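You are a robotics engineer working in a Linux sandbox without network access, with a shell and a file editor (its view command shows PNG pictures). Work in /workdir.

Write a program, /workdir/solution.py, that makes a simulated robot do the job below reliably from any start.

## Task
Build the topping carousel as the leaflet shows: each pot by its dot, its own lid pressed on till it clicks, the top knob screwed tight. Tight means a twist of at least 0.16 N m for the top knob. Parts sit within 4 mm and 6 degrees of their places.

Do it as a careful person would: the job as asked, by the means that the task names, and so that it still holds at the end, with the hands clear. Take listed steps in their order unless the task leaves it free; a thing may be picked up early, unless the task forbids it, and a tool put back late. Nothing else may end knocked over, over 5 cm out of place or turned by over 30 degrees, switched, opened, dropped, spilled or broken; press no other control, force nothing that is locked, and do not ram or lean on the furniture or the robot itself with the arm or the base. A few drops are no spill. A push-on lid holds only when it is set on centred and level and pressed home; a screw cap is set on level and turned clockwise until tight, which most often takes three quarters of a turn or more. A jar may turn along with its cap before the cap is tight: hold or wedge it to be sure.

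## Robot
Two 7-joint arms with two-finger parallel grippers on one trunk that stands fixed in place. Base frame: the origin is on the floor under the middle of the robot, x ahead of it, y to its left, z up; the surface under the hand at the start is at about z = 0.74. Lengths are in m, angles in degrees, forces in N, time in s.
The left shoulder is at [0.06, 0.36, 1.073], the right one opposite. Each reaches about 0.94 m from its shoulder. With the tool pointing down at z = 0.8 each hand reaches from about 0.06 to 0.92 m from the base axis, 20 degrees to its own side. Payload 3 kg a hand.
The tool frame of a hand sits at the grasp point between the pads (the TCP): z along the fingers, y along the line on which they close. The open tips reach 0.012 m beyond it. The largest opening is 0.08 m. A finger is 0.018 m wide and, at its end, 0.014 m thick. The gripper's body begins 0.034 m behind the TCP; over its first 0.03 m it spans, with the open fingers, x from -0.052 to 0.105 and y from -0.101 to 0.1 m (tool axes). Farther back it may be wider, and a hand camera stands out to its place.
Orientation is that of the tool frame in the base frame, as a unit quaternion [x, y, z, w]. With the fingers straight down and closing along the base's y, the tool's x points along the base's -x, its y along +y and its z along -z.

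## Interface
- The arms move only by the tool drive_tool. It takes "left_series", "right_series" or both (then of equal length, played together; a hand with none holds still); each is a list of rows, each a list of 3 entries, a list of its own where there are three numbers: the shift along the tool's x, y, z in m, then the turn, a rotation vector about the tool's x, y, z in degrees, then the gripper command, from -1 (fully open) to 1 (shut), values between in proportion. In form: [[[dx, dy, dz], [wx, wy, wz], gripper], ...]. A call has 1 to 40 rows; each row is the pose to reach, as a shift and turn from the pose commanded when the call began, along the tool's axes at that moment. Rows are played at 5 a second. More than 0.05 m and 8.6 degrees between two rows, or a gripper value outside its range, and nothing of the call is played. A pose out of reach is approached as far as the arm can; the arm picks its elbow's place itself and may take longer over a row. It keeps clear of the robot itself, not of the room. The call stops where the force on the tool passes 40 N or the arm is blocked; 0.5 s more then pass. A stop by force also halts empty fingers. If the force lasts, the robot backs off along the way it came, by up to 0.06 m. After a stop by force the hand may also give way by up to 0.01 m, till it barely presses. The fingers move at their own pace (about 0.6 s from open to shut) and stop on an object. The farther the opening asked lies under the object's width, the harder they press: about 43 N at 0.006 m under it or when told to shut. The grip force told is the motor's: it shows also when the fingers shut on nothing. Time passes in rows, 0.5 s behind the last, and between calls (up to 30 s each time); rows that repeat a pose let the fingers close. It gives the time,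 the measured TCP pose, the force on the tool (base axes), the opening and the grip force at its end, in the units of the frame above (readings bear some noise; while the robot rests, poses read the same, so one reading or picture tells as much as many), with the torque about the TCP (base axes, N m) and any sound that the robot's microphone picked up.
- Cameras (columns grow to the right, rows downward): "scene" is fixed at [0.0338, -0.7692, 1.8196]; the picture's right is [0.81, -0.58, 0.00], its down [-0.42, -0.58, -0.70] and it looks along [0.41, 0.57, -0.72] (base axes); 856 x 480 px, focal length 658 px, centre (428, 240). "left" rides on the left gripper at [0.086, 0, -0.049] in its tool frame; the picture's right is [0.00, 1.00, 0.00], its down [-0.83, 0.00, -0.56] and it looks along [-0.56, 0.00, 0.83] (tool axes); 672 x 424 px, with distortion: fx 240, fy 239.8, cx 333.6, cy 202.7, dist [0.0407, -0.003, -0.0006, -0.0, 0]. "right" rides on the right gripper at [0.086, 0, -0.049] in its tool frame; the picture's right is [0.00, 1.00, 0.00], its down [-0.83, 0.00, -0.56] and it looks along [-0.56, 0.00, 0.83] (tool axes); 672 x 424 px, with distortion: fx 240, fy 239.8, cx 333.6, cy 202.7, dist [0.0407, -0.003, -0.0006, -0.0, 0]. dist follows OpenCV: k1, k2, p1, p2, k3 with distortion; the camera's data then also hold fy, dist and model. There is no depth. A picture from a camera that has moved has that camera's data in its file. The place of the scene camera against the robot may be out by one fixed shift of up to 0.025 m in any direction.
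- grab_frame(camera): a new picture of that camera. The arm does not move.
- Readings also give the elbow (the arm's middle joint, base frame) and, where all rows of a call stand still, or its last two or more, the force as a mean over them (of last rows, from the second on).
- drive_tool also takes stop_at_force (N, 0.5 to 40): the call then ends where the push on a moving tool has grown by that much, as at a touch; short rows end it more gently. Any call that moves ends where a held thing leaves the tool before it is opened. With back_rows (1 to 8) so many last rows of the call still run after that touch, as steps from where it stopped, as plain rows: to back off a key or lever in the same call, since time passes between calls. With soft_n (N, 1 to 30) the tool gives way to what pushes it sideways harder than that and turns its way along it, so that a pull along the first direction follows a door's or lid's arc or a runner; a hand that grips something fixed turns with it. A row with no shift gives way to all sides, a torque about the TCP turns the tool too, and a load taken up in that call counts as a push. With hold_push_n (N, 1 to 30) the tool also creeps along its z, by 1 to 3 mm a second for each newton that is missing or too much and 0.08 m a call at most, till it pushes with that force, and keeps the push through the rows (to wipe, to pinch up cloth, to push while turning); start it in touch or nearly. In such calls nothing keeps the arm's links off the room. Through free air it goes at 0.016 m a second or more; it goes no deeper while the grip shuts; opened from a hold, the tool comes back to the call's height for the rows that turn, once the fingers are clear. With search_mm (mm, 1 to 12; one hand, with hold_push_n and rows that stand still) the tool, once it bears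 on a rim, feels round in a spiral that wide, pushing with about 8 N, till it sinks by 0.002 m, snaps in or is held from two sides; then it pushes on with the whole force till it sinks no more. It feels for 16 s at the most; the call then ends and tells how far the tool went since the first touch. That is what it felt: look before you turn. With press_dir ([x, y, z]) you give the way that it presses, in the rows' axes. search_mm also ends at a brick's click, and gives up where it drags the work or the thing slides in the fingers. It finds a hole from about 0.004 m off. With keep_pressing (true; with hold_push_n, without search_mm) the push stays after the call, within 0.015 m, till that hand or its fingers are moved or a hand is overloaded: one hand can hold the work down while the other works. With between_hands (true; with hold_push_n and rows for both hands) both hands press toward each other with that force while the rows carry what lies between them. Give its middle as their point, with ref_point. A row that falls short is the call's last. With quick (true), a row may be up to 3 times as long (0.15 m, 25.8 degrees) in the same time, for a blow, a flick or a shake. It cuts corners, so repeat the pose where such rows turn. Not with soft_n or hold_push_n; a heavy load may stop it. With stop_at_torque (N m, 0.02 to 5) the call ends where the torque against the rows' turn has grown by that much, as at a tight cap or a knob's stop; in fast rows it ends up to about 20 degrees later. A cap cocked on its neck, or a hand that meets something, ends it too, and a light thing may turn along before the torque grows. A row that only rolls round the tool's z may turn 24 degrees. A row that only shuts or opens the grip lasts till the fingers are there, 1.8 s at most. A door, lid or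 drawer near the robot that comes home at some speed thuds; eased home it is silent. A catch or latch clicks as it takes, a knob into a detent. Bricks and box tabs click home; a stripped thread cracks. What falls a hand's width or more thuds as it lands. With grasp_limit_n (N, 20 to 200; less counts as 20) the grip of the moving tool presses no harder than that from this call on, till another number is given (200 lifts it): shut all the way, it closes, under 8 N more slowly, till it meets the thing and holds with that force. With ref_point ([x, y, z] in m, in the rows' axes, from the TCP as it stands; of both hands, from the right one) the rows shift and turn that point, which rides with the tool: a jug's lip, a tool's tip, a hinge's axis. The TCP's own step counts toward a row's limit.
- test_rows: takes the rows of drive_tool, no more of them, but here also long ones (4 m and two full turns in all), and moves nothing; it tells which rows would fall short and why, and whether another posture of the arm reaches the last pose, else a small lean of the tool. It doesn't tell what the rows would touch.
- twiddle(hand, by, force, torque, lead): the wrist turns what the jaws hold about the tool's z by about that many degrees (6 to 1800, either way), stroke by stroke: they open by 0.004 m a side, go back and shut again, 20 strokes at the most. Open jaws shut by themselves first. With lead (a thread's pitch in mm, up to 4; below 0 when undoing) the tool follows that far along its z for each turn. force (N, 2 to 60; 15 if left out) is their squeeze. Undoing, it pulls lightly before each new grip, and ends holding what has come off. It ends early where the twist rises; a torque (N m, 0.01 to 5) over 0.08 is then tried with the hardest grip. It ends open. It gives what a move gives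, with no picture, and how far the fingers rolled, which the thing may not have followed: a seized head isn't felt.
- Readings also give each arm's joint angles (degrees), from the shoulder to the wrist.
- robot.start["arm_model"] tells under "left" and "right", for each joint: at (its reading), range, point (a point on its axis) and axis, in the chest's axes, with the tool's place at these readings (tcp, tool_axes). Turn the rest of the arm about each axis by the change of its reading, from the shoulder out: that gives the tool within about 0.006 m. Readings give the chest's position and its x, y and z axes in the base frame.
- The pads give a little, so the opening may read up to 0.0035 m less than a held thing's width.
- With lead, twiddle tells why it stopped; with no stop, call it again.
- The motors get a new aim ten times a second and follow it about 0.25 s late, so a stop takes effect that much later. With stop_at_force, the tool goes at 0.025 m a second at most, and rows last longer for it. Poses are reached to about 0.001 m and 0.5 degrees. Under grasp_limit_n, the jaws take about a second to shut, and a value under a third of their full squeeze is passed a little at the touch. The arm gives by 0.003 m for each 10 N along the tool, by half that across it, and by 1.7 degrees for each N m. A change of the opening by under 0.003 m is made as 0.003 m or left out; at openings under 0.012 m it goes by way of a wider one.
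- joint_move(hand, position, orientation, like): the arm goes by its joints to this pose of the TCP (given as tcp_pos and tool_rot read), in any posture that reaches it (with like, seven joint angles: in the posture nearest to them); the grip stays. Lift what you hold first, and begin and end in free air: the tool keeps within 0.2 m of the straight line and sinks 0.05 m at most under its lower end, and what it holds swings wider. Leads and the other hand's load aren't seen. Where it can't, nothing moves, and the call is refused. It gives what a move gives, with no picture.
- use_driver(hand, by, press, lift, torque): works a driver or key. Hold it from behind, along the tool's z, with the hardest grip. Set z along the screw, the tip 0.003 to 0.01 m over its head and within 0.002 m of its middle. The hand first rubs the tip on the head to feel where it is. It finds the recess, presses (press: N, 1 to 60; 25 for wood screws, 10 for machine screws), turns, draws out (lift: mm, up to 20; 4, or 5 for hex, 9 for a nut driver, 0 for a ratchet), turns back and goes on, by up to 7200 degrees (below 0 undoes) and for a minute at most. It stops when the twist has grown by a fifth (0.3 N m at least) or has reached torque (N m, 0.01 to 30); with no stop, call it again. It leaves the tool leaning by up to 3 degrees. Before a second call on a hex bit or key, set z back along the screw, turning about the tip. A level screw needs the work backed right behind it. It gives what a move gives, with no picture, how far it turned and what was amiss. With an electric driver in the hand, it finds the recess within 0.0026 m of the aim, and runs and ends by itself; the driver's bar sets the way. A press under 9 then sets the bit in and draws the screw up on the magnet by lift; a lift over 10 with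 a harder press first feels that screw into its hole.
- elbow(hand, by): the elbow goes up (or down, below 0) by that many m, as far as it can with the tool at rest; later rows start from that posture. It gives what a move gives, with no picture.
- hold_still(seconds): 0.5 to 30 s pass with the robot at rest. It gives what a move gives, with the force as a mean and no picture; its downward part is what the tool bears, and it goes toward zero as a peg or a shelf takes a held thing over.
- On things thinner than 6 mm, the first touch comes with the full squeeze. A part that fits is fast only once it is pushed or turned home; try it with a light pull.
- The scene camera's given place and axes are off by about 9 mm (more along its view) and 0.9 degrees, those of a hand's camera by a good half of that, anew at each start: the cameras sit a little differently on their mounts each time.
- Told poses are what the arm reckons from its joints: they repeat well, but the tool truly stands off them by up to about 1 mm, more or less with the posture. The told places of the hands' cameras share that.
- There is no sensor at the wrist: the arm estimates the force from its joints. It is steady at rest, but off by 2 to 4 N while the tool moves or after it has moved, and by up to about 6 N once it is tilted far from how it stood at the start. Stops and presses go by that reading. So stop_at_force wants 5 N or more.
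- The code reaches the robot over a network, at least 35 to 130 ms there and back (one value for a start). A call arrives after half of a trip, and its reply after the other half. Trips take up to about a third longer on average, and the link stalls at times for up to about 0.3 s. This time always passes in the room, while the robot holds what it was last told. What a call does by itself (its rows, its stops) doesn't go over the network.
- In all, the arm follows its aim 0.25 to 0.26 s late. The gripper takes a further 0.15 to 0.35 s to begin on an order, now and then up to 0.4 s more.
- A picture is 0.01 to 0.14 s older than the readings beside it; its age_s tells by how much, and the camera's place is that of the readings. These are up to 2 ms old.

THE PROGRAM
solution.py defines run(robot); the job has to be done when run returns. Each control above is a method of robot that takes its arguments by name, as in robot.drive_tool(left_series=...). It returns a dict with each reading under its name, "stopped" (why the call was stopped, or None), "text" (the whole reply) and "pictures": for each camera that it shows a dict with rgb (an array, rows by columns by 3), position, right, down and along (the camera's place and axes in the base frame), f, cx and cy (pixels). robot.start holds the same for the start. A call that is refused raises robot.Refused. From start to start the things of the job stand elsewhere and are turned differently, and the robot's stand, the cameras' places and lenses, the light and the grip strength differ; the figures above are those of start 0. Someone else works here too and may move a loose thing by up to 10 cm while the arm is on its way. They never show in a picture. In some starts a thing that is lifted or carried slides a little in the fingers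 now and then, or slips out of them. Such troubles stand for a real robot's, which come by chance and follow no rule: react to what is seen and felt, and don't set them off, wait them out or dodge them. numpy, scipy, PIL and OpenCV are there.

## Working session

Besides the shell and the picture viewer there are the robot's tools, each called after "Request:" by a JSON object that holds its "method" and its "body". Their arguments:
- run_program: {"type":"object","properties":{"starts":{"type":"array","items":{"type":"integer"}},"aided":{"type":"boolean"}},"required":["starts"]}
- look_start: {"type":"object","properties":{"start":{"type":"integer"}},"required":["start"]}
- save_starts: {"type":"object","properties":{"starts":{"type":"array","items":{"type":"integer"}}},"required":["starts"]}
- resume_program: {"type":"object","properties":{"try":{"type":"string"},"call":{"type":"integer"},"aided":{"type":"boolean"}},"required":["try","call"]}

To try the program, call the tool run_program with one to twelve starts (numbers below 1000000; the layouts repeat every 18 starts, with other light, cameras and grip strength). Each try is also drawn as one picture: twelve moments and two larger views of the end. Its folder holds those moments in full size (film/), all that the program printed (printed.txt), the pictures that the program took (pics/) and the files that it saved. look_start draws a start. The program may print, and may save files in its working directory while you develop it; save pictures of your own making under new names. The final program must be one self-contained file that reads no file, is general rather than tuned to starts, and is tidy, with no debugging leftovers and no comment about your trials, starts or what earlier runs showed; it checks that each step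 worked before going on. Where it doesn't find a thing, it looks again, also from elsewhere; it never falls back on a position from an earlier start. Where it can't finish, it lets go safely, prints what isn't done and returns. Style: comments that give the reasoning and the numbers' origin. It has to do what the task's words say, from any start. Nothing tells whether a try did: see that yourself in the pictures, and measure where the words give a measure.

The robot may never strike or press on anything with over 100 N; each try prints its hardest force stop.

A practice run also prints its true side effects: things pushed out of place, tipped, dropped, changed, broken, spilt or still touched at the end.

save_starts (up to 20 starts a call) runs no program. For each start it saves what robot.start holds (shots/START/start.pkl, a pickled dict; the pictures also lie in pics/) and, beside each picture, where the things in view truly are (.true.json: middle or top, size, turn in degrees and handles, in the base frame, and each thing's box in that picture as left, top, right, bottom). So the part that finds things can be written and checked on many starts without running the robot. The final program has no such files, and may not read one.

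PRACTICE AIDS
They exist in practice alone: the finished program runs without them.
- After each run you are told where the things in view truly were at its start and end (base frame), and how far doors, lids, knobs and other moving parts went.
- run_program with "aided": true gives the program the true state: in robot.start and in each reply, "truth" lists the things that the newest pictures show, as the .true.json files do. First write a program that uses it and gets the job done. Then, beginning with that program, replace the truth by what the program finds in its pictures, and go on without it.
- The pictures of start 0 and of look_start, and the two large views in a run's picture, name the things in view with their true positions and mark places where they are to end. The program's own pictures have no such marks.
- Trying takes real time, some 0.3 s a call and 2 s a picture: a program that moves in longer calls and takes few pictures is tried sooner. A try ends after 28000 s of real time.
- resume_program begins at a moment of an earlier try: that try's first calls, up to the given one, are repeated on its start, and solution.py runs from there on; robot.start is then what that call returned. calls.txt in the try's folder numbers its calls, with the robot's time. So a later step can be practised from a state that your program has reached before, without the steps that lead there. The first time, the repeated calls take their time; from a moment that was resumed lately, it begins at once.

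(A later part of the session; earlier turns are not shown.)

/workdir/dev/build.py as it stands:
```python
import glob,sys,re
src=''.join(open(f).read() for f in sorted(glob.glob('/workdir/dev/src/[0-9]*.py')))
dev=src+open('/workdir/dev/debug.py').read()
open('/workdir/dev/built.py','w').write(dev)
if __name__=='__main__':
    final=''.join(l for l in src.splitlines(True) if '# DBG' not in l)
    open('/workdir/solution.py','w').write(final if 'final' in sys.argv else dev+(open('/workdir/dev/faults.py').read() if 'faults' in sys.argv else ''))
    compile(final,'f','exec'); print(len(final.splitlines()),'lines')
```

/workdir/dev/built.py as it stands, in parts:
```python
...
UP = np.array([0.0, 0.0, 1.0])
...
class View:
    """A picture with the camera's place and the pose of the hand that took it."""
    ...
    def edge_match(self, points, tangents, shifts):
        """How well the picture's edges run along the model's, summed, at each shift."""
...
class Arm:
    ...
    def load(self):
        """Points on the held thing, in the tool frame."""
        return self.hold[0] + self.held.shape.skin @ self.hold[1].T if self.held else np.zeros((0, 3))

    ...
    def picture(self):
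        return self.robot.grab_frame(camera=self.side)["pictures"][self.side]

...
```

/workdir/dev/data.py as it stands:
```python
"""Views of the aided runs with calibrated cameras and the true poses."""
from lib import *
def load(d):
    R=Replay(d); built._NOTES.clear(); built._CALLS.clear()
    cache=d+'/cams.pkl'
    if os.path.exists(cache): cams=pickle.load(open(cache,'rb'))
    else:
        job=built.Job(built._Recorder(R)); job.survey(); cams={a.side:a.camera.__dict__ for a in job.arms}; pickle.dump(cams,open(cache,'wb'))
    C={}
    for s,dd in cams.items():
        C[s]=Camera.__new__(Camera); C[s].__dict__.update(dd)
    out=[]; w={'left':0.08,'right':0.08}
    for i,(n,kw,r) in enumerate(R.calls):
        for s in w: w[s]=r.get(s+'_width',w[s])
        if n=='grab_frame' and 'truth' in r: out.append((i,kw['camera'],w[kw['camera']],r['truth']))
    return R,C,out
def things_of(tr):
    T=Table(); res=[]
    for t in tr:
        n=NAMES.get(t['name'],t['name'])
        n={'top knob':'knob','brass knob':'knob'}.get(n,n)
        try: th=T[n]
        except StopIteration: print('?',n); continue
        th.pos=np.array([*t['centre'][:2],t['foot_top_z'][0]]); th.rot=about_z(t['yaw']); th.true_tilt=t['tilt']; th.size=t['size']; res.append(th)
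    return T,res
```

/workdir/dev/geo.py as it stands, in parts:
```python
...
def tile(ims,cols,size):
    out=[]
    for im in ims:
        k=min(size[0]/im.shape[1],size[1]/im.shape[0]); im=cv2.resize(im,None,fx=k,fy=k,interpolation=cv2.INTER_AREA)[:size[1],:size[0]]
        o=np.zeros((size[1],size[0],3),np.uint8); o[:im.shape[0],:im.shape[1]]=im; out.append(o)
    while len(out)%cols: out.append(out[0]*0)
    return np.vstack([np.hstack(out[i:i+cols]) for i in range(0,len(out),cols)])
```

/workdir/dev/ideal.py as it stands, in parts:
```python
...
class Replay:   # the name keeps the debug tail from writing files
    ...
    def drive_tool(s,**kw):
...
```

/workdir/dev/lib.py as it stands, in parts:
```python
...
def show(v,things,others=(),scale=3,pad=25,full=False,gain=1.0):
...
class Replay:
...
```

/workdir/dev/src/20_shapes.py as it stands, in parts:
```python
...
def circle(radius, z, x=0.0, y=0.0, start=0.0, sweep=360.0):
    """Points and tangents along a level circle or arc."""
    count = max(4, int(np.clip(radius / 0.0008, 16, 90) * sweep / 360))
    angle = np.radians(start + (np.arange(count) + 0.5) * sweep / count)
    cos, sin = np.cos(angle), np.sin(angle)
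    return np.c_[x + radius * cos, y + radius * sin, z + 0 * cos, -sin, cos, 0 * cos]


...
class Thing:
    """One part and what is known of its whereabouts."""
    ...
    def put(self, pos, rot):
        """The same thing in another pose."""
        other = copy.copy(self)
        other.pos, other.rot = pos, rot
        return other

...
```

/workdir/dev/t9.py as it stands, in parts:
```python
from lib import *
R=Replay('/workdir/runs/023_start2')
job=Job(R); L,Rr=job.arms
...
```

```bash
cd /workdir; for s in 9 10 11 12 14 15; do echo == $s; grep -h "DROP\|   at \|fallen\|stand up" runs/024_start$s/notes.txt | cut -c1-200 | uniq -f3 | head -24; done
```

```text
== 9
153  328.4 DROP yellow lid 10 26
154  332.6    at [0.5277 0.0359 0.7808] None
165  358.5 fallen yellow lid [ 0.5384 -0.0258  0.7432] [0. 0. 1.] tilt 0 m 0.621
221  513.1 DROP green lid 9 26
222  517.1    at [ 0.5845 -0.0544  0.7903] None
232  540.5 fallen green lid [ 0.6371 -0.0817  0.7432] [ 0. -0.  1.] tilt 0 m 0.462
360  819.4 DROP tier 15 20
361  824.4    at [0.6187 0.254  0.9721] None
372  842.3 fallen tier [0.8319 0.5393 0.7836] [ 0.6963 -0.3811  0.6083] tilt 53 m 0.132
== 10
156  357.0 DROP yellow lid 27 40
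157  364.5    at [0.4894 0.1434 0.8411] None
168  390.7 fallen yellow lid [0.46   0.0995 0.7387] [0. 0. 1.] tilt 0 m 0.562
304  735.8 DROP tier 8 22
305  739.5    at [0.7731 0.3082 0.8965] None
315  758.3 fallen tier [0.805  0.3363 0.7393] [0. 0. 1.] tilt 0 m 0.702
417 1434.0 fallen knob [0.6466 0.2799 0.9135] [0.0017 0.0221 0.9998] tilt 1 m 0.196
449 1837.2 fallen knob [0.6439 0.2811 0.907 ] [-0.0065 -0.0067  1.    ] tilt 1 m 0.338
473 2084.9 fallen knob [0.6461 0.2807 0.9137] [-0.0016  0.004   1.    ] tilt 0 m 0.202
503 2456.8 DROP green bottle 13 25
504 2461.3    at [0.6423 0.1309 0.9452] None
514 2479.1 fallen green bottle [0.6663 0.1021 0.7444] [0. 0. 1.] tilt 0 m 0.440
533 2529.5 DROP red bottle 13 23
534 2533.8    at [0.5872 0.313  0.996 ] None
544 2553.4 fallen red bottle [0.3981 0.3118 0.7547] [0.3311 0.9391 0.0922] tilt 85 m 0.155
544 2553.4 stand up red bottle left (np.float64(-109.4205226443864), 22, 0, None) -62.71 (array([0.42, 0.32, 0.74]), np.float64(-109.4205226443864)) 1.282
562 2609.2 fallen red bottle [0.4305 0.3485 0.7577] [-0.3157 -0.9489  0.0033] tilt 90 m 0.474
562 2609.2 stand up red bottle right (np.float64(71.59729635838329), 22, 0.6, None) -67.81 (array([0.44, 0.36, 0.74]), np.float64(211.5972963583833)) 2.368
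584 2678.1 fallen red bottle [0.4433 0.3618 0.7407] [ 0. -0.  1.] tilt 0 m 0.468
== 11
249  574.4 DROP red lid 23 27
250  581.6    at [0.653  0.0935 0.8745] None
261  608.5 fallen red lid [ 0.6596 -0.0119  0.744 ] [0. 0. 1.] tilt 0 m 0.575
== 12
 49  108.9 fallen ring [0.7659 0.5976 0.7438] [0. 0. 1.] tilt 0 m 0.287
 62  145.4 fallen ring [0.7659 0.5976 0.7435] [0. 0. 1.] tilt 0 m 0.287
 75  183.3 fallen ring [0.7659 0.5976 0.7432] [0. 0. 1.] tilt 0 m 0.288
212  495.0 fallen yellow lid [ 0.6575 -0.2479  0.7431] [0. 0. 1.] tilt 0 m 0.628
218  517.3 DROP yellow lid 17 25
219  522.9    at [0.499  0.1085 0.8741] None
230  548.3 fallen yellow lid [0.4898 0.0671 0.739 ] [0. 0. 1.] tilt 0 m 0.490
339  811.8 DROP spacer 11 28
340  816.2    at [0.5765 0.3967 0.842 ] None
351  839.1 fallen spacer [0.5751 0.4566 0.7437] [ 0. -0.  1.] tilt 0 m 0.435
372  888.2 DROP tier 17 21
373  890.2    at [0.764  0.3994 0.7923] None
383  908.5 fallen tier [0.7723 0.4395 0.7438] [0. 0. 1.] tilt 0 m 0.777
404  982.1 DROP knob 17 31
405  987.9    at [0.6617 0.3007 0.8657] None
416 1010.8 fallen knob [0.6683 0.3569 0.7439] [0. 0. 1.] tilt 0 m 0.455
484 1490.2 fallen knob [0.5853 0.1786 0.9177] [-0.0364  0.0049  0.9993] tilt 2 m 0.156
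== 14
152  328.2 DROP yellow lid 20 30
153  334.4    at [0.4863 0.1392 0.8528] None
164  359.7 fallen yellow lid [0.4688 0.1113 0.7391] [ 0. -0.  1.] tilt 0 m 0.552
268  623.8 DROP red lid 13 17
269  628.4    at [ 0.3799 -0.0005  0.7727] None
281  659.0 fallen red lid [ 0.3853 -0.0063  0.7391] [ 0. -0.  1.] tilt 0 m 0.516
302  719.9 DROP spacer 21 28
303  726.6    at [0.6142 0.2365 0.9924] None
314  746.5 fallen spacer [0.219  0.2905 0.7639] [0.4634 0.8162 0.345 ] tilt 70 m 0.158
314  746.5 stand up spacer right (np.float64(230.4138332791507), 10, 0, None) -59.53 (array([0.4 , 0.3 , 0.74]), np.float64(210.4138332791507)) 9.04
320  780.3 stand up spacer right (np.float64(230.4138332791507), 22, 0, None) -47.53 (array([0.4 , 0.3 , 0.74]), np.float64(220.4138332791507)) 9.138
324  785.9 stand up spacer right (np.float64(230.4138332791507), -5, 0, None) -68 (array([0.4 , 0.3 , 0.74]), np.float64(220.4138332791507)) 9.843
328  792.3 stand up spacer right (np.float64(230.4138332791507), 10, 0, None) -59.53 (array([0.4 , 0.3 , 0.74]), np.float64(210.4138332791507)) 10.04
332  799.0 stand up spacer right (np.float64(230.4138332791507), 22, 0, None) -47.53 (array([0.4 , 0.3 , 0.74]), np.float64(220.4138332791507)) 10.14
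336  805.8 stand up spacer right (np.float64(230.4138332791507), -5, 0, None) -68 (array([0.4 , 0.3 , 0.74]), np.float64(220.4138332791507)) 10.84
340  812.3 stand up spacer right (np.float64(230.4138332791507), 10, 0, None) -59.53 (array([0.4 , 0.3 , 0.74]), np.float64(210.4138332791507)) 11.04
344  818.8 stand up spacer right (np.float64(230.4138332791507), 22, 0, None) -47.53 (array([0.4 , 0.3 , 0.74]), np.float64(220.4138332791507)) 11.14
348  825.5 stand up spacer right (np.float64(230.4138332791507), -5, 0, None) -68 (array([0.4 , 0.3 , 0.74]), np.float64(220.4138332791507)) 11.84
352  831.9 stand up spacer right (np.float64(60.41383327915071), 22, 0, None) 1.816 (array([0.4 , 0.3 , 0.74]), np.float64(30.413833279150708)) 12.02
356  838.6 stand up spacer right (np.float64(230.4138332791507), 10, 0, None) -59.53 (array([0.4 , 0.3 , 0.74]), np.float64(210.4138332791507)) 12.04
== 15
 43   92.3 DROP ring 20 26
 44   98.5    at [0.6687 0.1728 0.9607] thud
 55  120.3 fallen ring [0.8339 0.0085 0.7648] [0.8422 0.0036 0.5392] tilt 57 m 0.106
 70  173.4 fallen ring [ 0.6831 -0.0122  0.7403] [-0.0673  0.0359  0.9971] tilt 4 m 0.225
107  282.6 fallen ring [ 0.2708 -0.051   0.8371] [-0.721  -0.0037  0.6929] tilt 46 m 0.122
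116  312.5 fallen ring [0.2778 0.151  0.9068] [-0.8544  0.0004  0.5197] tilt 59 m 0.112
116  312.5 stand up ring right (np.float64(-0.0236807537145296), -5, 0, None) -63.69 (array([0.46, 0.16, 0.74]), np.float64(129.97631924628547)) 0.6369
129  351.9 fallen ring [0.682  0.2105 0.7635] [0.0195 0.0187 0.9996] tilt 2 m 0.228
213  549.0 fallen orange pot [ 0.7299 -0.0508  0.744 ] [0. 0. 1.] tilt 0 m 0.632
288  719.9 fallen yellow lid [ 0.6015 -0.0617  0.7436] [0. 0. 1.] tilt 0 m 0.617
319  789.8 fallen purple lid [ 0.7948 -0.2146  0.7432] [ 0. -0.  1.] tilt 0 m 0.467
411 1014.6 DROP red lid 8 24
412 1018.3    at [ 0.5866 -0.0921  0.7757] None
423 1046.1 fallen red lid [ 0.5478 -0.1438  0.7447] [0. 0. 1.] tilt 0 m 0.539
474 1179.0 fallen tier [0.807  0.4124 0.7438] [0. 0. 1.] tilt 0 m 0.772
560 1724.1 fallen knob [0.5714 0.1468 0.8526] [-0.2271  0.0519 -0.9725] tilt 167 m 0.169
560 1724.1 stand up knob left (np.float64(-12.869863445818538), 10, 0.6, None) -66.53 (array([0.46, 0.12, 0.74]), np.float64(-132.86986344581854)) 12.27
572 1761.7 fallen knob [0.6676 0.1743 0.9148] [-0.0226  0.0064  0.9997] tilt 1 m 0.330
596 2004.7 DROP green bottle 16 20
597 2009.9    at [0.6579 0.1215 1.006 ] None
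608 2029.1 fallen green bottle [0.6593 0.1203 0.8789] [-0.0065 -0.0327  0.9994] tilt 2 m 0.395
614 2058.7 DROP red bottle 10 19
615 2062.7    at [0.7261 0.2382 0.9979] thud
626 2086.0 fallen red bottle [0.8121 0.2128 0.7583] [ 0.8018  0.5971 -0.0252] tilt 91 m 0.375
```

```bash
cd /workdir; sed -n 355,360p runs/024_start10/calls.txt | cut -c1-200; cat > solution.py <<'E'
import numpy as np
from scipy.spatial.transform import Rotation
def run(robot):
    def yaw(r):
        R=Rotation.from_quat(r['left_tool_rot']).as_matrix(); return np.degrees(np.arctan2(R[1,1],R[0,1]))-90
    def knob():
        t=robot.grab_frame(camera='left').get('truth',[])
        return [(x['name'][:8],x['yaw'],x['centre'][2]) for x in t if x['name'] in('top knob','marble foot','bottle tier')]
    def roll(d,g,n=3):
        return robot.drive_tool(left_series=[[[0,0,0],[0,0,d],g]]*n)
    for stroke in range(4):
        for k in range(4): r=roll(-22,-0.2,2)
        print('open',r['left_torque'][2],r['left_width'])
        r=roll(0,1,5); print('shut',r['left_torque'][2],r['left_width'],r['left_grasp_force'],knob())
        for k in range(22):
            r=roll(4,1)
            print(stroke,k,'%.1f'%yaw(r),r['left_torque'][2],r.get('heard'),r['stopped'],knob() if k%3==0 else '')
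            if r.get('heard'): break
        roll(0,-0.2,4)
    print(knob())
E
```

```text
355 937.5 s twiddle
356 992.6 s twiddle
357 1048.2 s twiddle
358 1066.3 s twiddle
359 1081.2 s twiddle
360 1118.1 s twiddle
```

Request:
{"method": "resume_program", "body": {"try": "024_start10", "call": 356, "aided": true}}

```text
start 10: the program ran to its end; ended at 1131 s after 149 calls; force stops 0; side effects: none; picture: runs/025_start10/film.png
truly, at the start (base frame, m): marble foot middle [0.644, 0.281, 0.829], turned -107.0 degrees; bearing ring middle [0.716, 0.816, 0.746], turned 51.0 degrees; turntable middle [0.654, 0.547, 0.764], turned -90.0 degrees; salsa pot middle [0.661, 0.009, 0.765], turned -89.0 degrees; sour cream pot middle [0.755, 0.1, 0.765], turned -137.0 degrees; guacamole pot middle [0.35, 0.158, 0.761], turned 105.0 degrees; cheese dip pot middle [0.743, 0.01, 0.765], turned -89.0 degrees; pickled onion pot middle [0.66, 0.091, 0.765], turned -89.0 degrees; sweet corn pot middle [0.579, 0.008, 0.765], turned -89.0 degrees; spacer column middle [0.814, 0.778, 0.77], turned 143.0 degrees; bottle tier middle [0.821, 0.528, 0.759], turned -90.0 degrees; red sauce bottle middle [0.599, 0.087, 0.789], turned -1.0 degrees; green sauce bottle middle [0.587, -0.155, 0.789], turned 149.0 degrees; red lid middle [0.551, -0.296, 0.747], turned 118.0 degrees; white lid middle [0.661, -0.073, 0.751], turned -89.0 degrees; green lid middle [0.744, -0.154, 0.751], turned -89.0 degrees
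truly, at the end (base frame, m): turntable middle [0.644, 0.281, 0.796], turned -90.0 degrees; sour cream pot middle [0.718, 0.238, 0.802], turned -136.0 degrees; guacamole pot middle [0.719, 0.324, 0.802], turned 107.0 degrees; pickled onion pot middle [0.569, 0.324, 0.802], turned -88.0 degrees; bottle tier middle [0.644, 0.281, 0.89], turned -90.0 degrees; red sauce bottle middle [0.598, 0.088, 0.789], turned -1.0 degrees; green sauce bottle middle [0.586, -0.153, 0.789], turned 149.0 degrees; white lid middle [0.718, 0.238, 0.82], turned -88.0 degrees; green lid middle [0.719, 0.324, 0.82], turned -86.0 degrees; orange lid middle [0.644, 0.367, 0.82], turned -50.0 degrees; purple lid middle [0.569, 0.324, 0.82], turned -89.0 degrees; yellow lid middle [0.569, 0.239, 0.82], turned 11.0 degrees; top knob middle [0.644, 0.281, 0.922], turned 89.0 degrees; carousel tray middle [0.692, 0.574, 0.744], turned -90.0 degrees; topping tray middle [0.701, -0.03, 0.744], turned -89.0 degrees; carousel leaflet middle [0.985, 0.536, 0.873], turned -89.0 degrees
-107.0, 0.829), ('bottle t', -90.0, 0.89)]
1 19 -102.3 0.15 None None 
1 20 -106.4 0.09 None None 
1 21 -110.2 0.09 None None [('marble f', -107.0, 0.829), ('bottle t', -90.0, 0.89)]
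open 0.08 0.0478
shut 0.08 0.031 35.5 [('marble f', -107.0, 0.829), ('bottle t', -90.0, 0.89)]
2 0 -26.2 0.07 None None [('marble f', -107.0, 0.829), ('bottle t', -90.0, 0.89)]
2 1 -30.3 0.2 None None 
2 2 -34.2 0.09 None None 
2 3 -38.2 0.13 None None [('marble f', -107.0, 0.829), ('bottle t', -90.0, 0.89)]
2 4 -42.3 0.08 None None 
2 5 -46.2 0.05 None None 
2 6 -50.4 0.09 None None [('marble f', -107.0, 0.829), ('bottle t', -90.0, 0.89)]
2 7 -54.5 0.14 None None 
2 8 -58.3 0.05 None None 
2 9 -62.4 0.08 None None [('marble f', -107.0, 0.829), ('bottle t', -90.0, 0.89)]
2 10 -66.3 0.16 None None 
2 11 -70.2 0.1 None None 
2 12 -74.2 -0.08 None None [('marble f', -107.0, 0.829), ('bottle t', -90.0, 0.89)]
2 13 -78.2 0.01 None None 
2 14 -82.1 -0.02 None None 
2 15 -86.1 0.09 None None [('marble f', -107.0, 0.829), ('bottle t', -90.0, 0.89)]
2 16 -90.1 0.07 None None 
2 17 -94.2 0.17 None None 
2 18 -98.3 -0.01 None None [('marble f', -107.0, 0.829), ('bottle t', -90.0, 0.89)]
2 19 -102.2 0.11 None None 
2 20 -106.1 0.07 None None 
2 21 -110.2 0.18 None None [('marble f', -107.0, 0.829), ('bottle t', -90.0, 0.89)]
open 0.05 0.0481
shut 0.08 0.031 35.3 [('marble f', -107.0, 0.829), ('bottle t', -90.0, 0.89)]
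3 0 -26.4 0.02 None None [('marble f', -107.0, 0.829), ('bottle t', -90.0, 0.89)]
3 1 -30.4 0.03 None None 
3 2 -34.4 0.01 None None 
3 3 -38.2 0.08 None None [('marble f', -107.0, 0.829), ('bottle t', -90.0, 0.89)]
3 4 -42.3 0.0 None None 
3 5 -46.2 0.06 None None 
3 6 -50.3 0.1 None None [('marble f', -107.0, 0.829), ('bottle t', -90.0, 0.89)]
3 7 -54.3 0.0 None None 
3 8 -58.2 0.05 None None 
3 9 -62.4 0.13 None None [('marble f', -107.0, 0.829), ('bottle t', -90.0, 0.89)]
3 10 -66.3 0.12 None None 
3 11 -70.4 0.04 None None 
3 12 -74.5 -0.01 None None [('marble f', -107.0, 0.829), ('bottle t', -90.0, 0.89)]
3 13 -78.2 -0.03 None None 
3 14 -82.1 0.02 None None 
3 15 -86.1 -0.01 None None [('marble f', -107.0, 0.829), ('bottle t', -90.0, 0.89)]
3 16 -90.1 0.05 None None 
3 17 -94.0 0.11 None None 
3 18 -98.2 0.1 None None [('marble f', -107.0, 0.829), ('bottle t', -90.0, 0.89)]
3 19 -102.3 0.04 None None 
3 20 -106.3 0.17 None None 
3 21 -110.1 0.09 None None [('marble f', -107.0, 0.829), ('bottle t', -90.0, 0.89)]
[('marble f', -107.0, 0.829), ('bottle t', -90.0, 0.89)]
```

```bash
cd /workdir; cat > solution.py <<'E'
import numpy as np
def run(robot):
    def knob():
        t=robot.grab_frame(camera='left').get('truth',[])+robot.grab_frame(camera='scene').get('truth',[])
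        return [(x['name'][:8],x['yaw'],x['centre'][2]) for x in t if x['name'] in('top knob','marble foot','bottle tier')]
    def roll(d,g,n=3):
        return robot.drive_tool(left_series=[[[0,0,0],[0,0,d],g]]*n)
    for stroke in range(7):
        for k in range(4): r=roll(-22,-0.2,2)
        print('open',r['left_torque'][2],r['left_width'],knob())
        r=roll(0,1,5); T=[]
        for k in range(22):
            r=roll(4,1); T.append(r['left_torque'][2])
            if r.get('heard') or r['stopped']: print(k,r.get('heard'),r['stopped'])
        print(stroke,(np.array(T)*100).round().astype(int).tolist(), r['left_grasp_force'])
        roll(0,-0.2,4)
    print(knob())
E
```

```text
(no output)
```

Request:
{"method": "resume_program", "body": {"try": "024_start10", "call": 357, "aided": true}}

```text
start 10: the program ran to its end; ended at 1283 s after 212 calls; force stops 0; side effects: none; picture: runs/026_start10/film.png
truly, at the start (base frame, m): marble foot middle [0.644, 0.281, 0.829], turned -107.0 degrees; bearing ring middle [0.716, 0.816, 0.746], turned 51.0 degrees; turntable middle [0.654, 0.547, 0.764], turned -90.0 degrees; salsa pot middle [0.661, 0.009, 0.765], turned -89.0 degrees; sour cream pot middle [0.755, 0.1, 0.765], turned -137.0 degrees; guacamole pot middle [0.35, 0.158, 0.761], turned 105.0 degrees; cheese dip pot middle [0.743, 0.01, 0.765], turned -89.0 degrees; pickled onion pot middle [0.66, 0.091, 0.765], turned -89.0 degrees; sweet corn pot middle [0.579, 0.008, 0.765], turned -89.0 degrees; spacer column middle [0.814, 0.778, 0.77], turned 143.0 degrees; bottle tier middle [0.821, 0.528, 0.759], turned -90.0 degrees; red sauce bottle middle [0.599, 0.087, 0.789], turned -1.0 degrees; green sauce bottle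 middle [0.587, -0.155, 0.789], turned 149.0 degrees; red lid middle [0.551, -0.296, 0.747], turned 118.0 degrees; white lid middle [0.661, -0.073, 0.751], turned -89.0 degrees; green lid middle [0.744, -0.154, 0.751], turned -89.0 degrees
truly, at the end (base frame, m): turntable middle [0.644, 0.281, 0.796], turned -90.0 degrees; sour cream pot middle [0.718, 0.238, 0.802], turned -137.0 degrees; guacamole pot middle [0.719, 0.324, 0.802], turned 106.0 degrees; pickled onion pot middle [0.57, 0.324, 0.802], turned -89.0 degrees; bottle tier middle [0.644, 0.281, 0.89], turned -90.0 degrees; red sauce bottle middle [0.598, 0.088, 0.789], turned -1.0 degrees; green sauce bottle middle [0.586, -0.153, 0.789], turned 149.0 degrees; white lid middle [0.718, 0.238, 0.82], turned -88.0 degrees; green lid middle [0.719, 0.324, 0.82], turned -86.0 degrees; orange lid middle [0.644, 0.367, 0.82], turned -50.0 degrees; purple lid middle [0.57, 0.324, 0.82], turned -90.0 degrees; yellow lid middle [0.569, 0.239, 0.82], turned 10.0 degrees; top knob middle [0.644, 0.281, 0.921], turned 64.0 degrees; carousel tray middle [0.692, 0.574, 0.744], turned -90.0 degrees; topping tray middle [0.701, -0.03, 0.744], turned -89.0 degrees; carousel leaflet middle [0.985, 0.536, 0.873], turned -89.0 degrees
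open 0.09 0.0481 [('bottle t', -90.0, 0.89), ('top knob', 83.0, 0.921), ('bottle t', -90.0, 0.89), ('top knob', 83.0, 0.921)]
0 [15, 29, 32, 35, 29, 35, 39, 32, 20, 11, 16, 33, 56, 48, 38, 19, 18, 12, 18, 15, 43, 41] 35.3
open 0.0 0.0484 [('bottle t', -90.0, 0.89), ('top knob', 64.0, 0.921), ('bottle t', -90.0, 0.89), ('top knob', 64.0, 0.921)]
1 [18, 16, 8, 37, 39, 46, 41, 40, 31, 17, 11, 40, 40, 42, 31, 9, 18, 24, 25, 29, 30, 35] 34.7
open 0.12 0.0484 [('bottle t', -90.0, 0.89), ('top knob', 64.0, 0.921), ('bottle t', -90.0, 0.89), ('top knob', 64.0, 0.921)]
2 [33, 15, 11, 18, 34, 28, 32, 34, 28, 13, 19, 36, 47, 37, 29, 12, 13, 14, 14, 13, 37, 41] 34.3
open -0.03 0.0484 [('bottle t', -90.0, 0.89), ('top knob', 64.0, 0.921), ('bottle t', -90.0, 0.89), ('top knob', 64.0, 0.921)]
3 [23, 12, 27, 43, 50, 50, 42, 43, 26, 22, 21, 11, 46, 47, 42, 36, 38, 15, 34, 36, 49, 38] 34.9
open 0.14 0.0484 [('bottle t', -90.0, 0.89), ('top knob', 64.0, 0.921), ('bottle t', -90.0, 0.89), ('top knob', 64.0, 0.921)]
4 [34, 18, 12, 11, 21, 35, 35, 42, 22, 8, 9, 22, 43, 41, 36, 32, 28, 25, 29, 35, 49, 49] 34.9
open 0.03 0.0484 [('bottle t', -90.0, 0.89), ('top knob', 64.0, 0.921), ('bottle t', -90.0, 0.89), ('top knob', 64.0, 0.921)]
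5 [27, 16, 15, 13, 40, 37, 16, 26, 20, 20, 6, 15, 22, 10, 12, 9, 22, 14, 8, 15, 37, 42] 34.7
open 0.02 0.0484 [('bottle t', -90.0, 0.89), ('top knob', 64.0, 0.921), ('bottle t', -90.0, 0.89), ('top knob', 64.0, 0.921)]
6 [28, 36, 34, 37, 57, 50, 38, 40, 33, 22, 9, 22, 48, 41, 42, 30, 29, 12, 7, 10, 30, 34] 34.4
[('bottle t', -90.0, 0.89), ('top knob', 64.0, 0.921), ('bottle t', -90.0, 0.89), ('top knob', 64.0, 0.921)]
```

```bash
cd /workdir/dev; cat > p.py <<'E'
# p.py RUN:call,call ...  pictures taken at or after those calls
from lib import *
ims=[]
for a in sys.argv[1:]:
    d,cs=a.split(':'); R=Replay('/workdir/runs/'+d)
    for c in cs.split(','):
        lo,hi=(c.split('-')+[c])[:2]
        for i in [i for i in R.pic if int(lo)<=i+1<=int(hi)]:
            im=cv2.imread(R.pic[i])[::-1,::-1].copy(); cv2.putText(im,f'{d} {i+1}',(4,16),0,0.55,(0,255,255),1); ims.append(im)
while len(ims)%3: ims.append(ims[0]*0)
cv2.imwrite('m.png',np.vstack([np.hstack(ims[i:i+3]) for i in range(0,len(ims),3)])); print(len(ims))
E
python3 p.py 024_start9:362-372 024_start11:251-261 024_start14:304-314 024_start15:616-626
```

```text
12
```

View /workdir/dev/m.png

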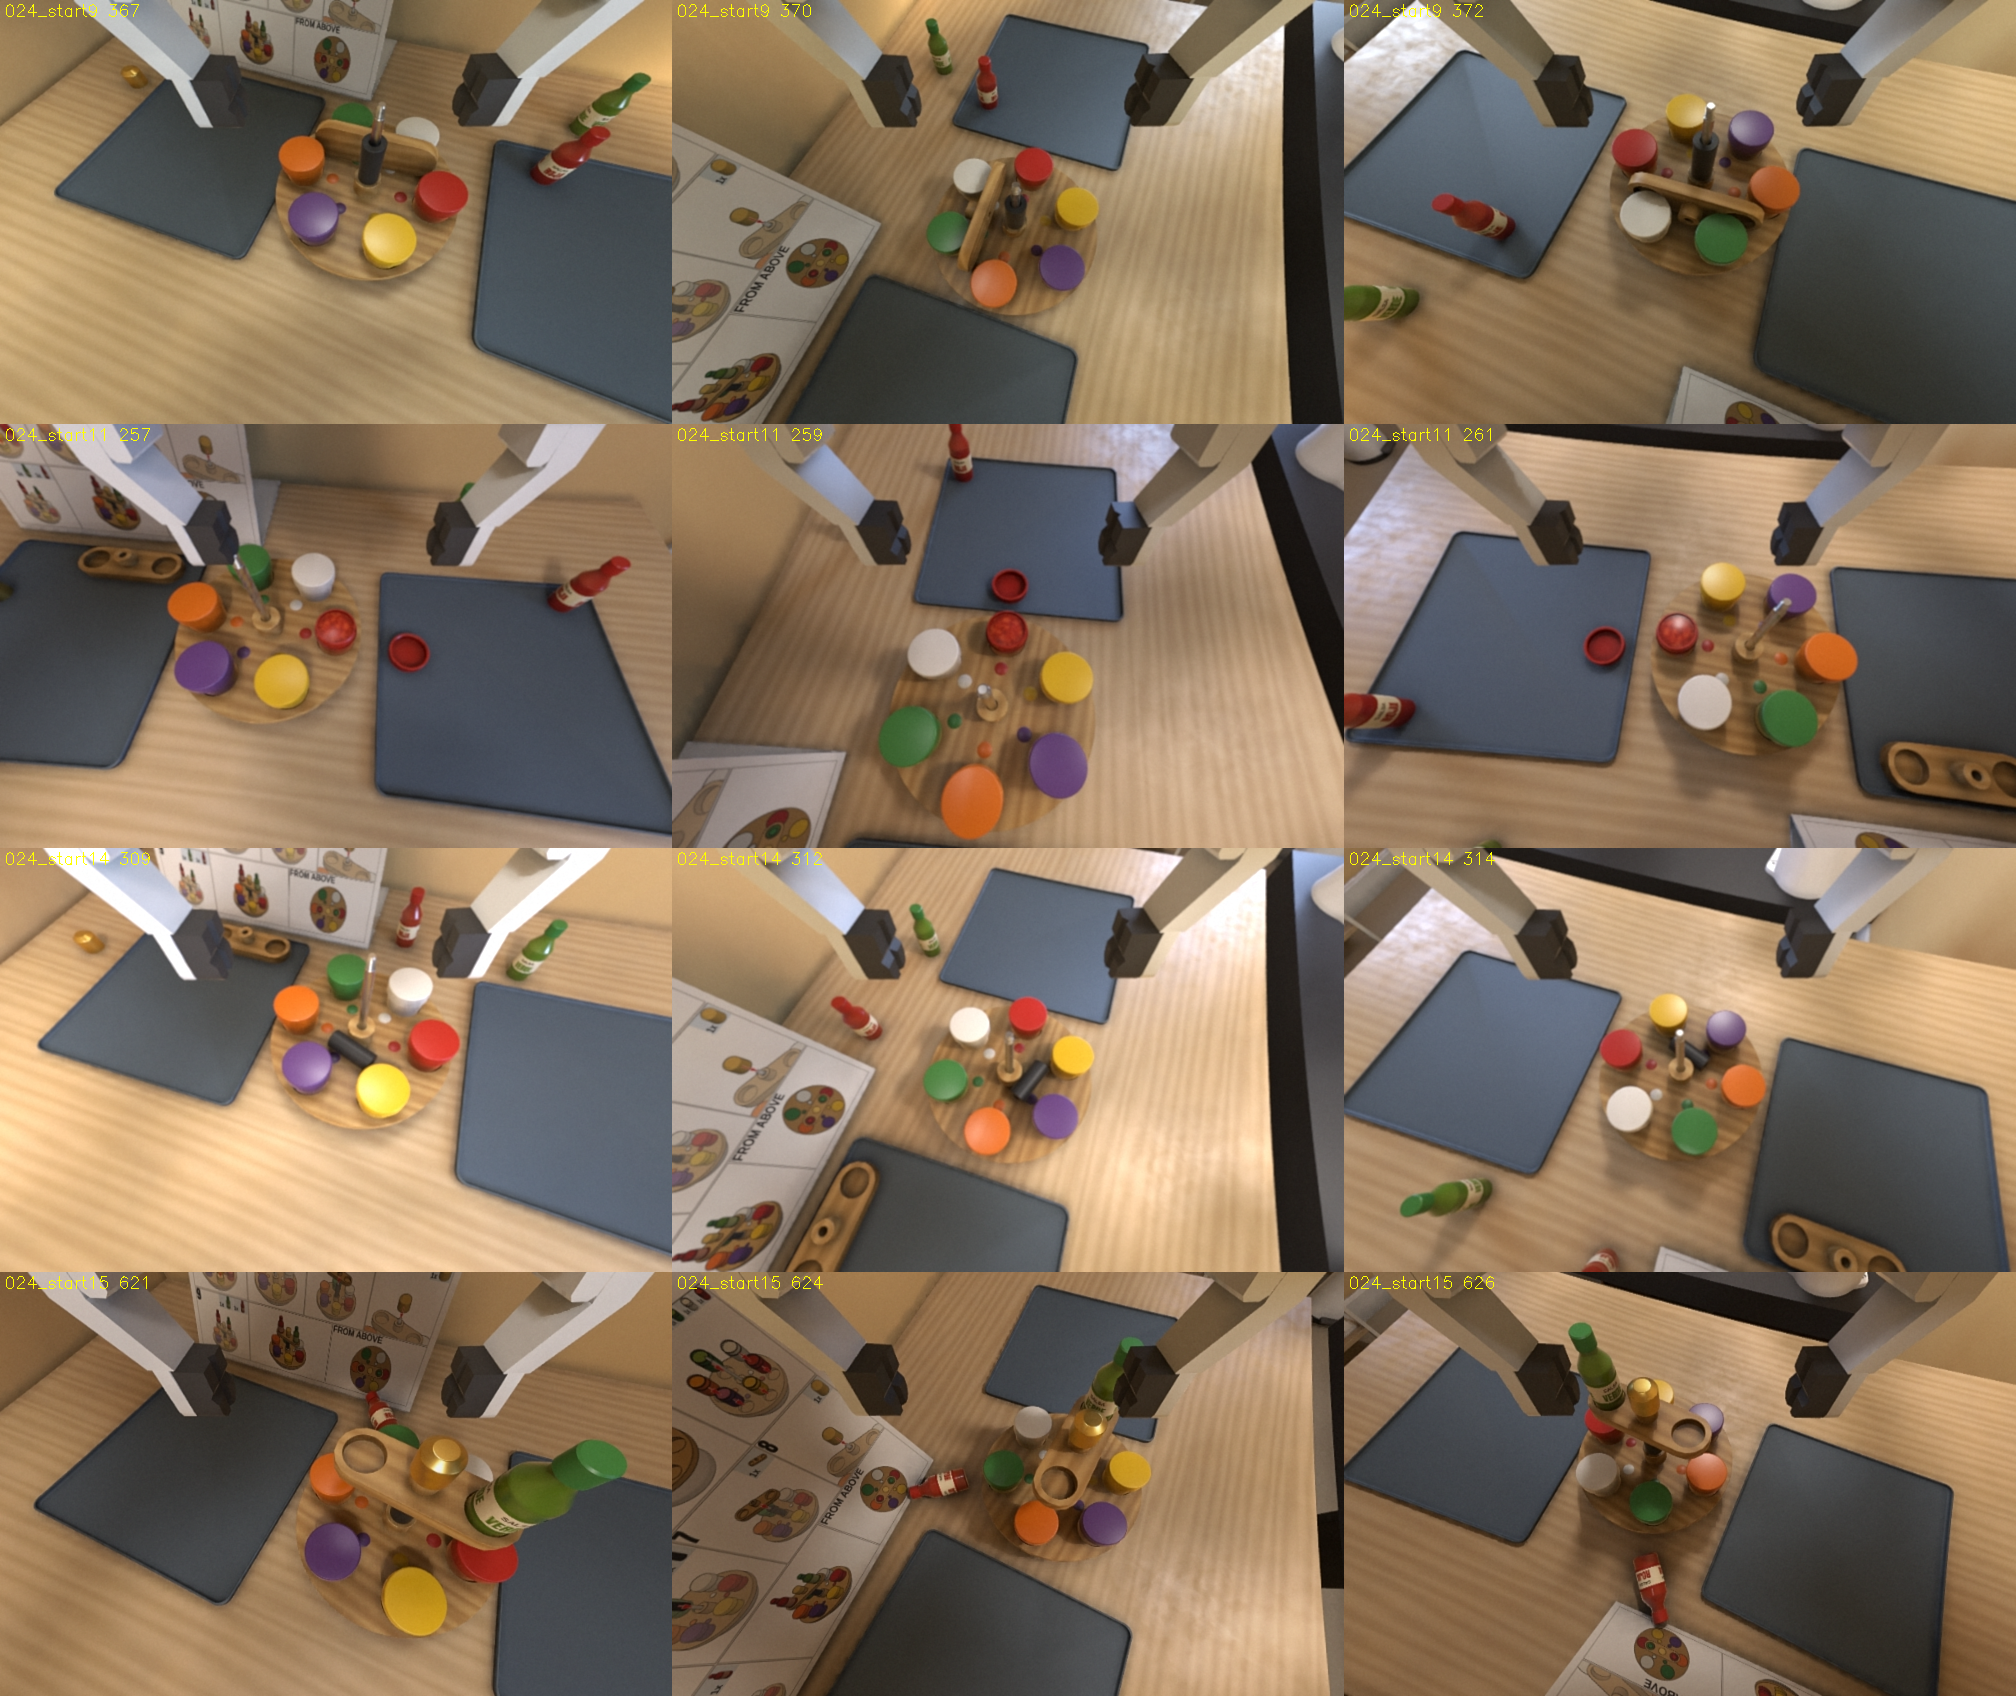

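```bash
cd /workdir; sed -n '/DROP red lid/,/fallen red lid/p' runs/024_start11/notes.txt | grep trial | cut -c1-120;  sed -n '/DROP spacer/,/fallen spacer/p' runs/024_start14/notes.txt | grep trial | cut -c1-120 | awk 'NR%4==0'; grep -h "grasp_force" -m1 /dev/null; python3 - <<'E'
import pickle,glob
for d in sorted(glob.glob('/workdir/runs/02[134]_*')):
    s,c=pickle.load(open(d+'/calls.pkl','rb'))
    print(d[-11:],[max(x[2].get(a+'_grasp_force',0) for x in c) for a in('left','right')],end='; ')
E
```

```text
261  608.5   trial red lid [ 0.66  -0.011  0.744] e 0.80 c 0.96
261  608.5   trial red lid [ 0.781 -0.274  0.744] e 0.36 c 0.00
261  608.5   trial red lid [0.662 0.058 0.74 ] e 0.25 c 0.00
261  608.5   trial red lid [ 0.783 -0.248  0.744] e 0.29 c 0.17
261  608.5   trial red lid [ 0.661 -0.006  0.744] e 0.59 c 0.95
261  608.5   trial red lid [ 0.652 -0.013  0.744] e 0.42 c 0.82
261  608.5   trial red lid [ 0.672 -0.011  0.744] e 0.44 c 0.73
261  608.5   trial red lid [ 0.663 -0.022  0.744] e 0.34 c 0.73
261  608.5   trial red lid [ 0.6596 -0.0119  0.744 ] tilt 0 e 0.81 c 0.96 m 0.575
261  608.5   trial red lid [ 0.6627 -0.013   0.7551] tilt 169 e 0.75 c 0.96 m 0.536
261  608.5   trial red lid [ 0.6594 -0.012   0.7585] tilt 179 e 0.79 c 0.96 m 0.569
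261  608.5   trial red lid [ 0.6616 -0.0113  0.7412] tilt 6 e 0.79 c 0.96 m 0.511
261  608.5   trial red lid [ 0.6605 -0.0097  0.7574] tilt 158 e 0.80 c 0.96 m 0.570
261  608.5   trial red lid [ 0.6577 -0.013   0.7487] tilt 12 e 0.78 c 0.94 m 0.496
261  608.5   trial red lid [ 0.658  -0.0136  0.7487] tilt 13 e 0.77 c 0.94 m 0.490
261  608.5   trial red lid [ 0.6594 -0.0121  0.7584] tilt 179 e 0.79 c 0.96 m 0.570
261  608.5   trial red lid [ 0.6578 -0.0126  0.7484] tilt 10 e 0.79 c 0.95 m 0.503
261  608.5   trial red lid [ 0.6607 -0.0053  0.765 ] tilt 172 e 0.64 c 0.87 m 0.441
261  608.5   trial red lid [0.6605 0.0002 0.7736] tilt 172 e 0.48 c 0.79 m 0.315
261  608.5   trial red lid [0.6612 0.0016 0.7597] tilt 15 e 0.47 c 0.85 m 0.287
261  608.5   trial red lid [0.6563 0.0041 0.7596] tilt 22 e 0.40 c 0.73 m 0.227
261  608.5   trial red lid [0.6587 0.0006 0.757 ] tilt 9 e 0.47 c 0.84 m 0.286
261  608.5   trial red lid [ 0.6577 -0.0013  0.7711] tilt 169 e 0.50 c 0.78 m 0.327
261  608.5   trial red lid [ 0.6594 -0.0035  0.7692] tilt 172 e 0.57 c 0.85 m 0.383
261  608.5   trial red lid [0.6596 0.0044 0.7621] tilt 11 e 0.40 c 0.79 m 0.234
261  608.5   trial red lid [0.6605 0.0586 0.8549] tilt 101 e 0.19 c 0.14 m 0.052
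261  608.5   trial red lid [0.6471 0.0506 0.85  ] tilt 86 e 0.25 c 0.13 m 0.066
261  608.5   trial red lid [0.6629 0.0503 0.8652] tilt 102 e 0.24 c 0.22 m 0.074
261  608.5   trial red lid [0.6579 0.0631 0.8539] tilt 103 e 0.21 c 0.16 m 0.062
261  608.5   trial red lid [0.6595 0.0697 0.8513] tilt 92 e 0.21 c 0.21 m 0.071
261  608.5   trial red lid [0.6648 0.0543 0.8503] tilt 89 e 0.22 c 0.19 m 0.064
261  608.5   trial red lid [0.6638 0.0706 0.8609] tilt 75 e 0.23 c 0.19 m 0.069
261  608.5   trial red lid [0.6508 0.0537 0.8654] tilt 108 e 0.23 c 0.24 m 0.079
261  608.5   trial red lid [0.6582 0.0934 0.7959] tilt 13 e 0.50 c 0.00 m 0.000
314  746.5   trial spacer [0.758 0.534 0.744] e 0.34 c 0.03
314  746.5   trial spacer [0.73  0.441 0.744] e 0.07 c 0.35
314  746.5   trial spacer [0.2753 0.3835 0.8029] tilt 88 e 0.02 c 0.39 m 0.004
314  746.5   trial spacer [0.2502 0.3252 0.7956] tilt 56 e 0.26 c 0.90 m 0.082
314  746.5   trial spacer [0.5656 0.2275 0.8162] tilt 95 e 0.27 c 0.23 m 0.085
314  746.5   trial spacer [0.5593 0.2816 0.7925] tilt 76 e 0.18 c 0.41 m 0.064
314  746.5   trial spacer [0.2182 0.3071 0.7614] tilt 51 e 0.27 c 0.95 m 0.141
314  746.5   trial spacer [0.222  0.2924 0.7654] tilt 69 e 0.29 c 0.95 m 0.146
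/021_start0 [43.9, 44.0]; /021_start1 [27.9, 27.3]; 021_start13 [33.5, 33.7]; /021_start3 [38.7, 38.2]; /021_start7 [35.8, 35.4]; /021_start8 [30.8, 30.4]; /023_start0 [43.6, 43.5]; /023_start2 [34.6, 34.6]; /023_start4 [27.7, 27.6]; /023_start6 [42.7, 42.4]; 024_start10 [35.9, 35.7]; 024_start11 [39.9, 40.0]; 024_start12 [43.7, 43.7]; 024_start14 [43.8, 43.6]; 024_start15 [37.8, 37.7]; /024_start9 [38.6, 38.4]; 
```

```bash
cd /workdir/dev; cat > t10.py <<'E'
from data import *
import re
R,C,out=load('/workdir/runs/024_start11')
def views(cs): 
    return [View(R.picture(i),C[s],w) for i,s,w,_ in out if i+1 in cs]
vs=views(range(255,262))
for v in vs: v.camera.doubt=0.0005
t=Thing('lid','red'); t.pos=np.array([0.6596,-0.0119,0.744])
for z in (0.015,0.003):
    print(z,[(r,round(sum(v.edge_match((c:=circle(r/1000,z))[:,:3]+t.pos,c[:,3:],np.zeros((1,3)))[0]/len(c) for v in vs)/3,2)) for r in np.arange(20,29.1,1)])
ims=[show(v,[t.put(t.pos+0.015*UP,np.diag([1.,-1,-1]))],scale=6,pad=8) for v in vs]
near=views(range(262,268))
ims+=[show(v,[t.put(t.pos+0.015*UP,np.diag([1.,-1,-1]))],scale=3,pad=8) for v in near]
cv2.imwrite('m.png',tile(ims,5) )
E
python3 t10.py
```

```text
0.015 [(np.float64(20.0), np.float64(0.26)), (np.float64(21.0), np.float64(0.32)), (np.float64(22.0), np.float64(0.55)), (np.float64(23.0), np.float64(0.73)), (np.float64(24.0), np.float64(0.76)), (np.float64(25.0), np.float64(0.73)), (np.float64(26.0), np.float64(0.78)), (np.float64(27.0), np.float64(0.87)), (np.float64(28.0), np.float64(0.91)), (np.float64(29.0), np.float64(0.91))]
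0.003 [(np.float64(20.0), np.float64(0.48)), (np.float64(21.0), np.float64(0.5)), (np.float64(22.0), np.float64(0.56)), (np.float64(23.0), np.float64(0.63)), (np.float64(24.0), np.float64(0.68)), (np.float64(25.0), np.float64(0.7)), (np.float64(26.0), np.float64(0.7)), (np.float64(27.0), np.float64(0.73)), (np.float64(28.0), np.float64(0.78)), (np.float64(29.0), np.float64(0.8))]Traceback (most recent call last):
  File "/workdir/dev/t10.py", line 14, in <module>
    cv2.imwrite('m.png',tile(ims,5) )
                        ~~~~^^^^^^^
TypeError: tile() missing 1 required positional argument: 'size'
```

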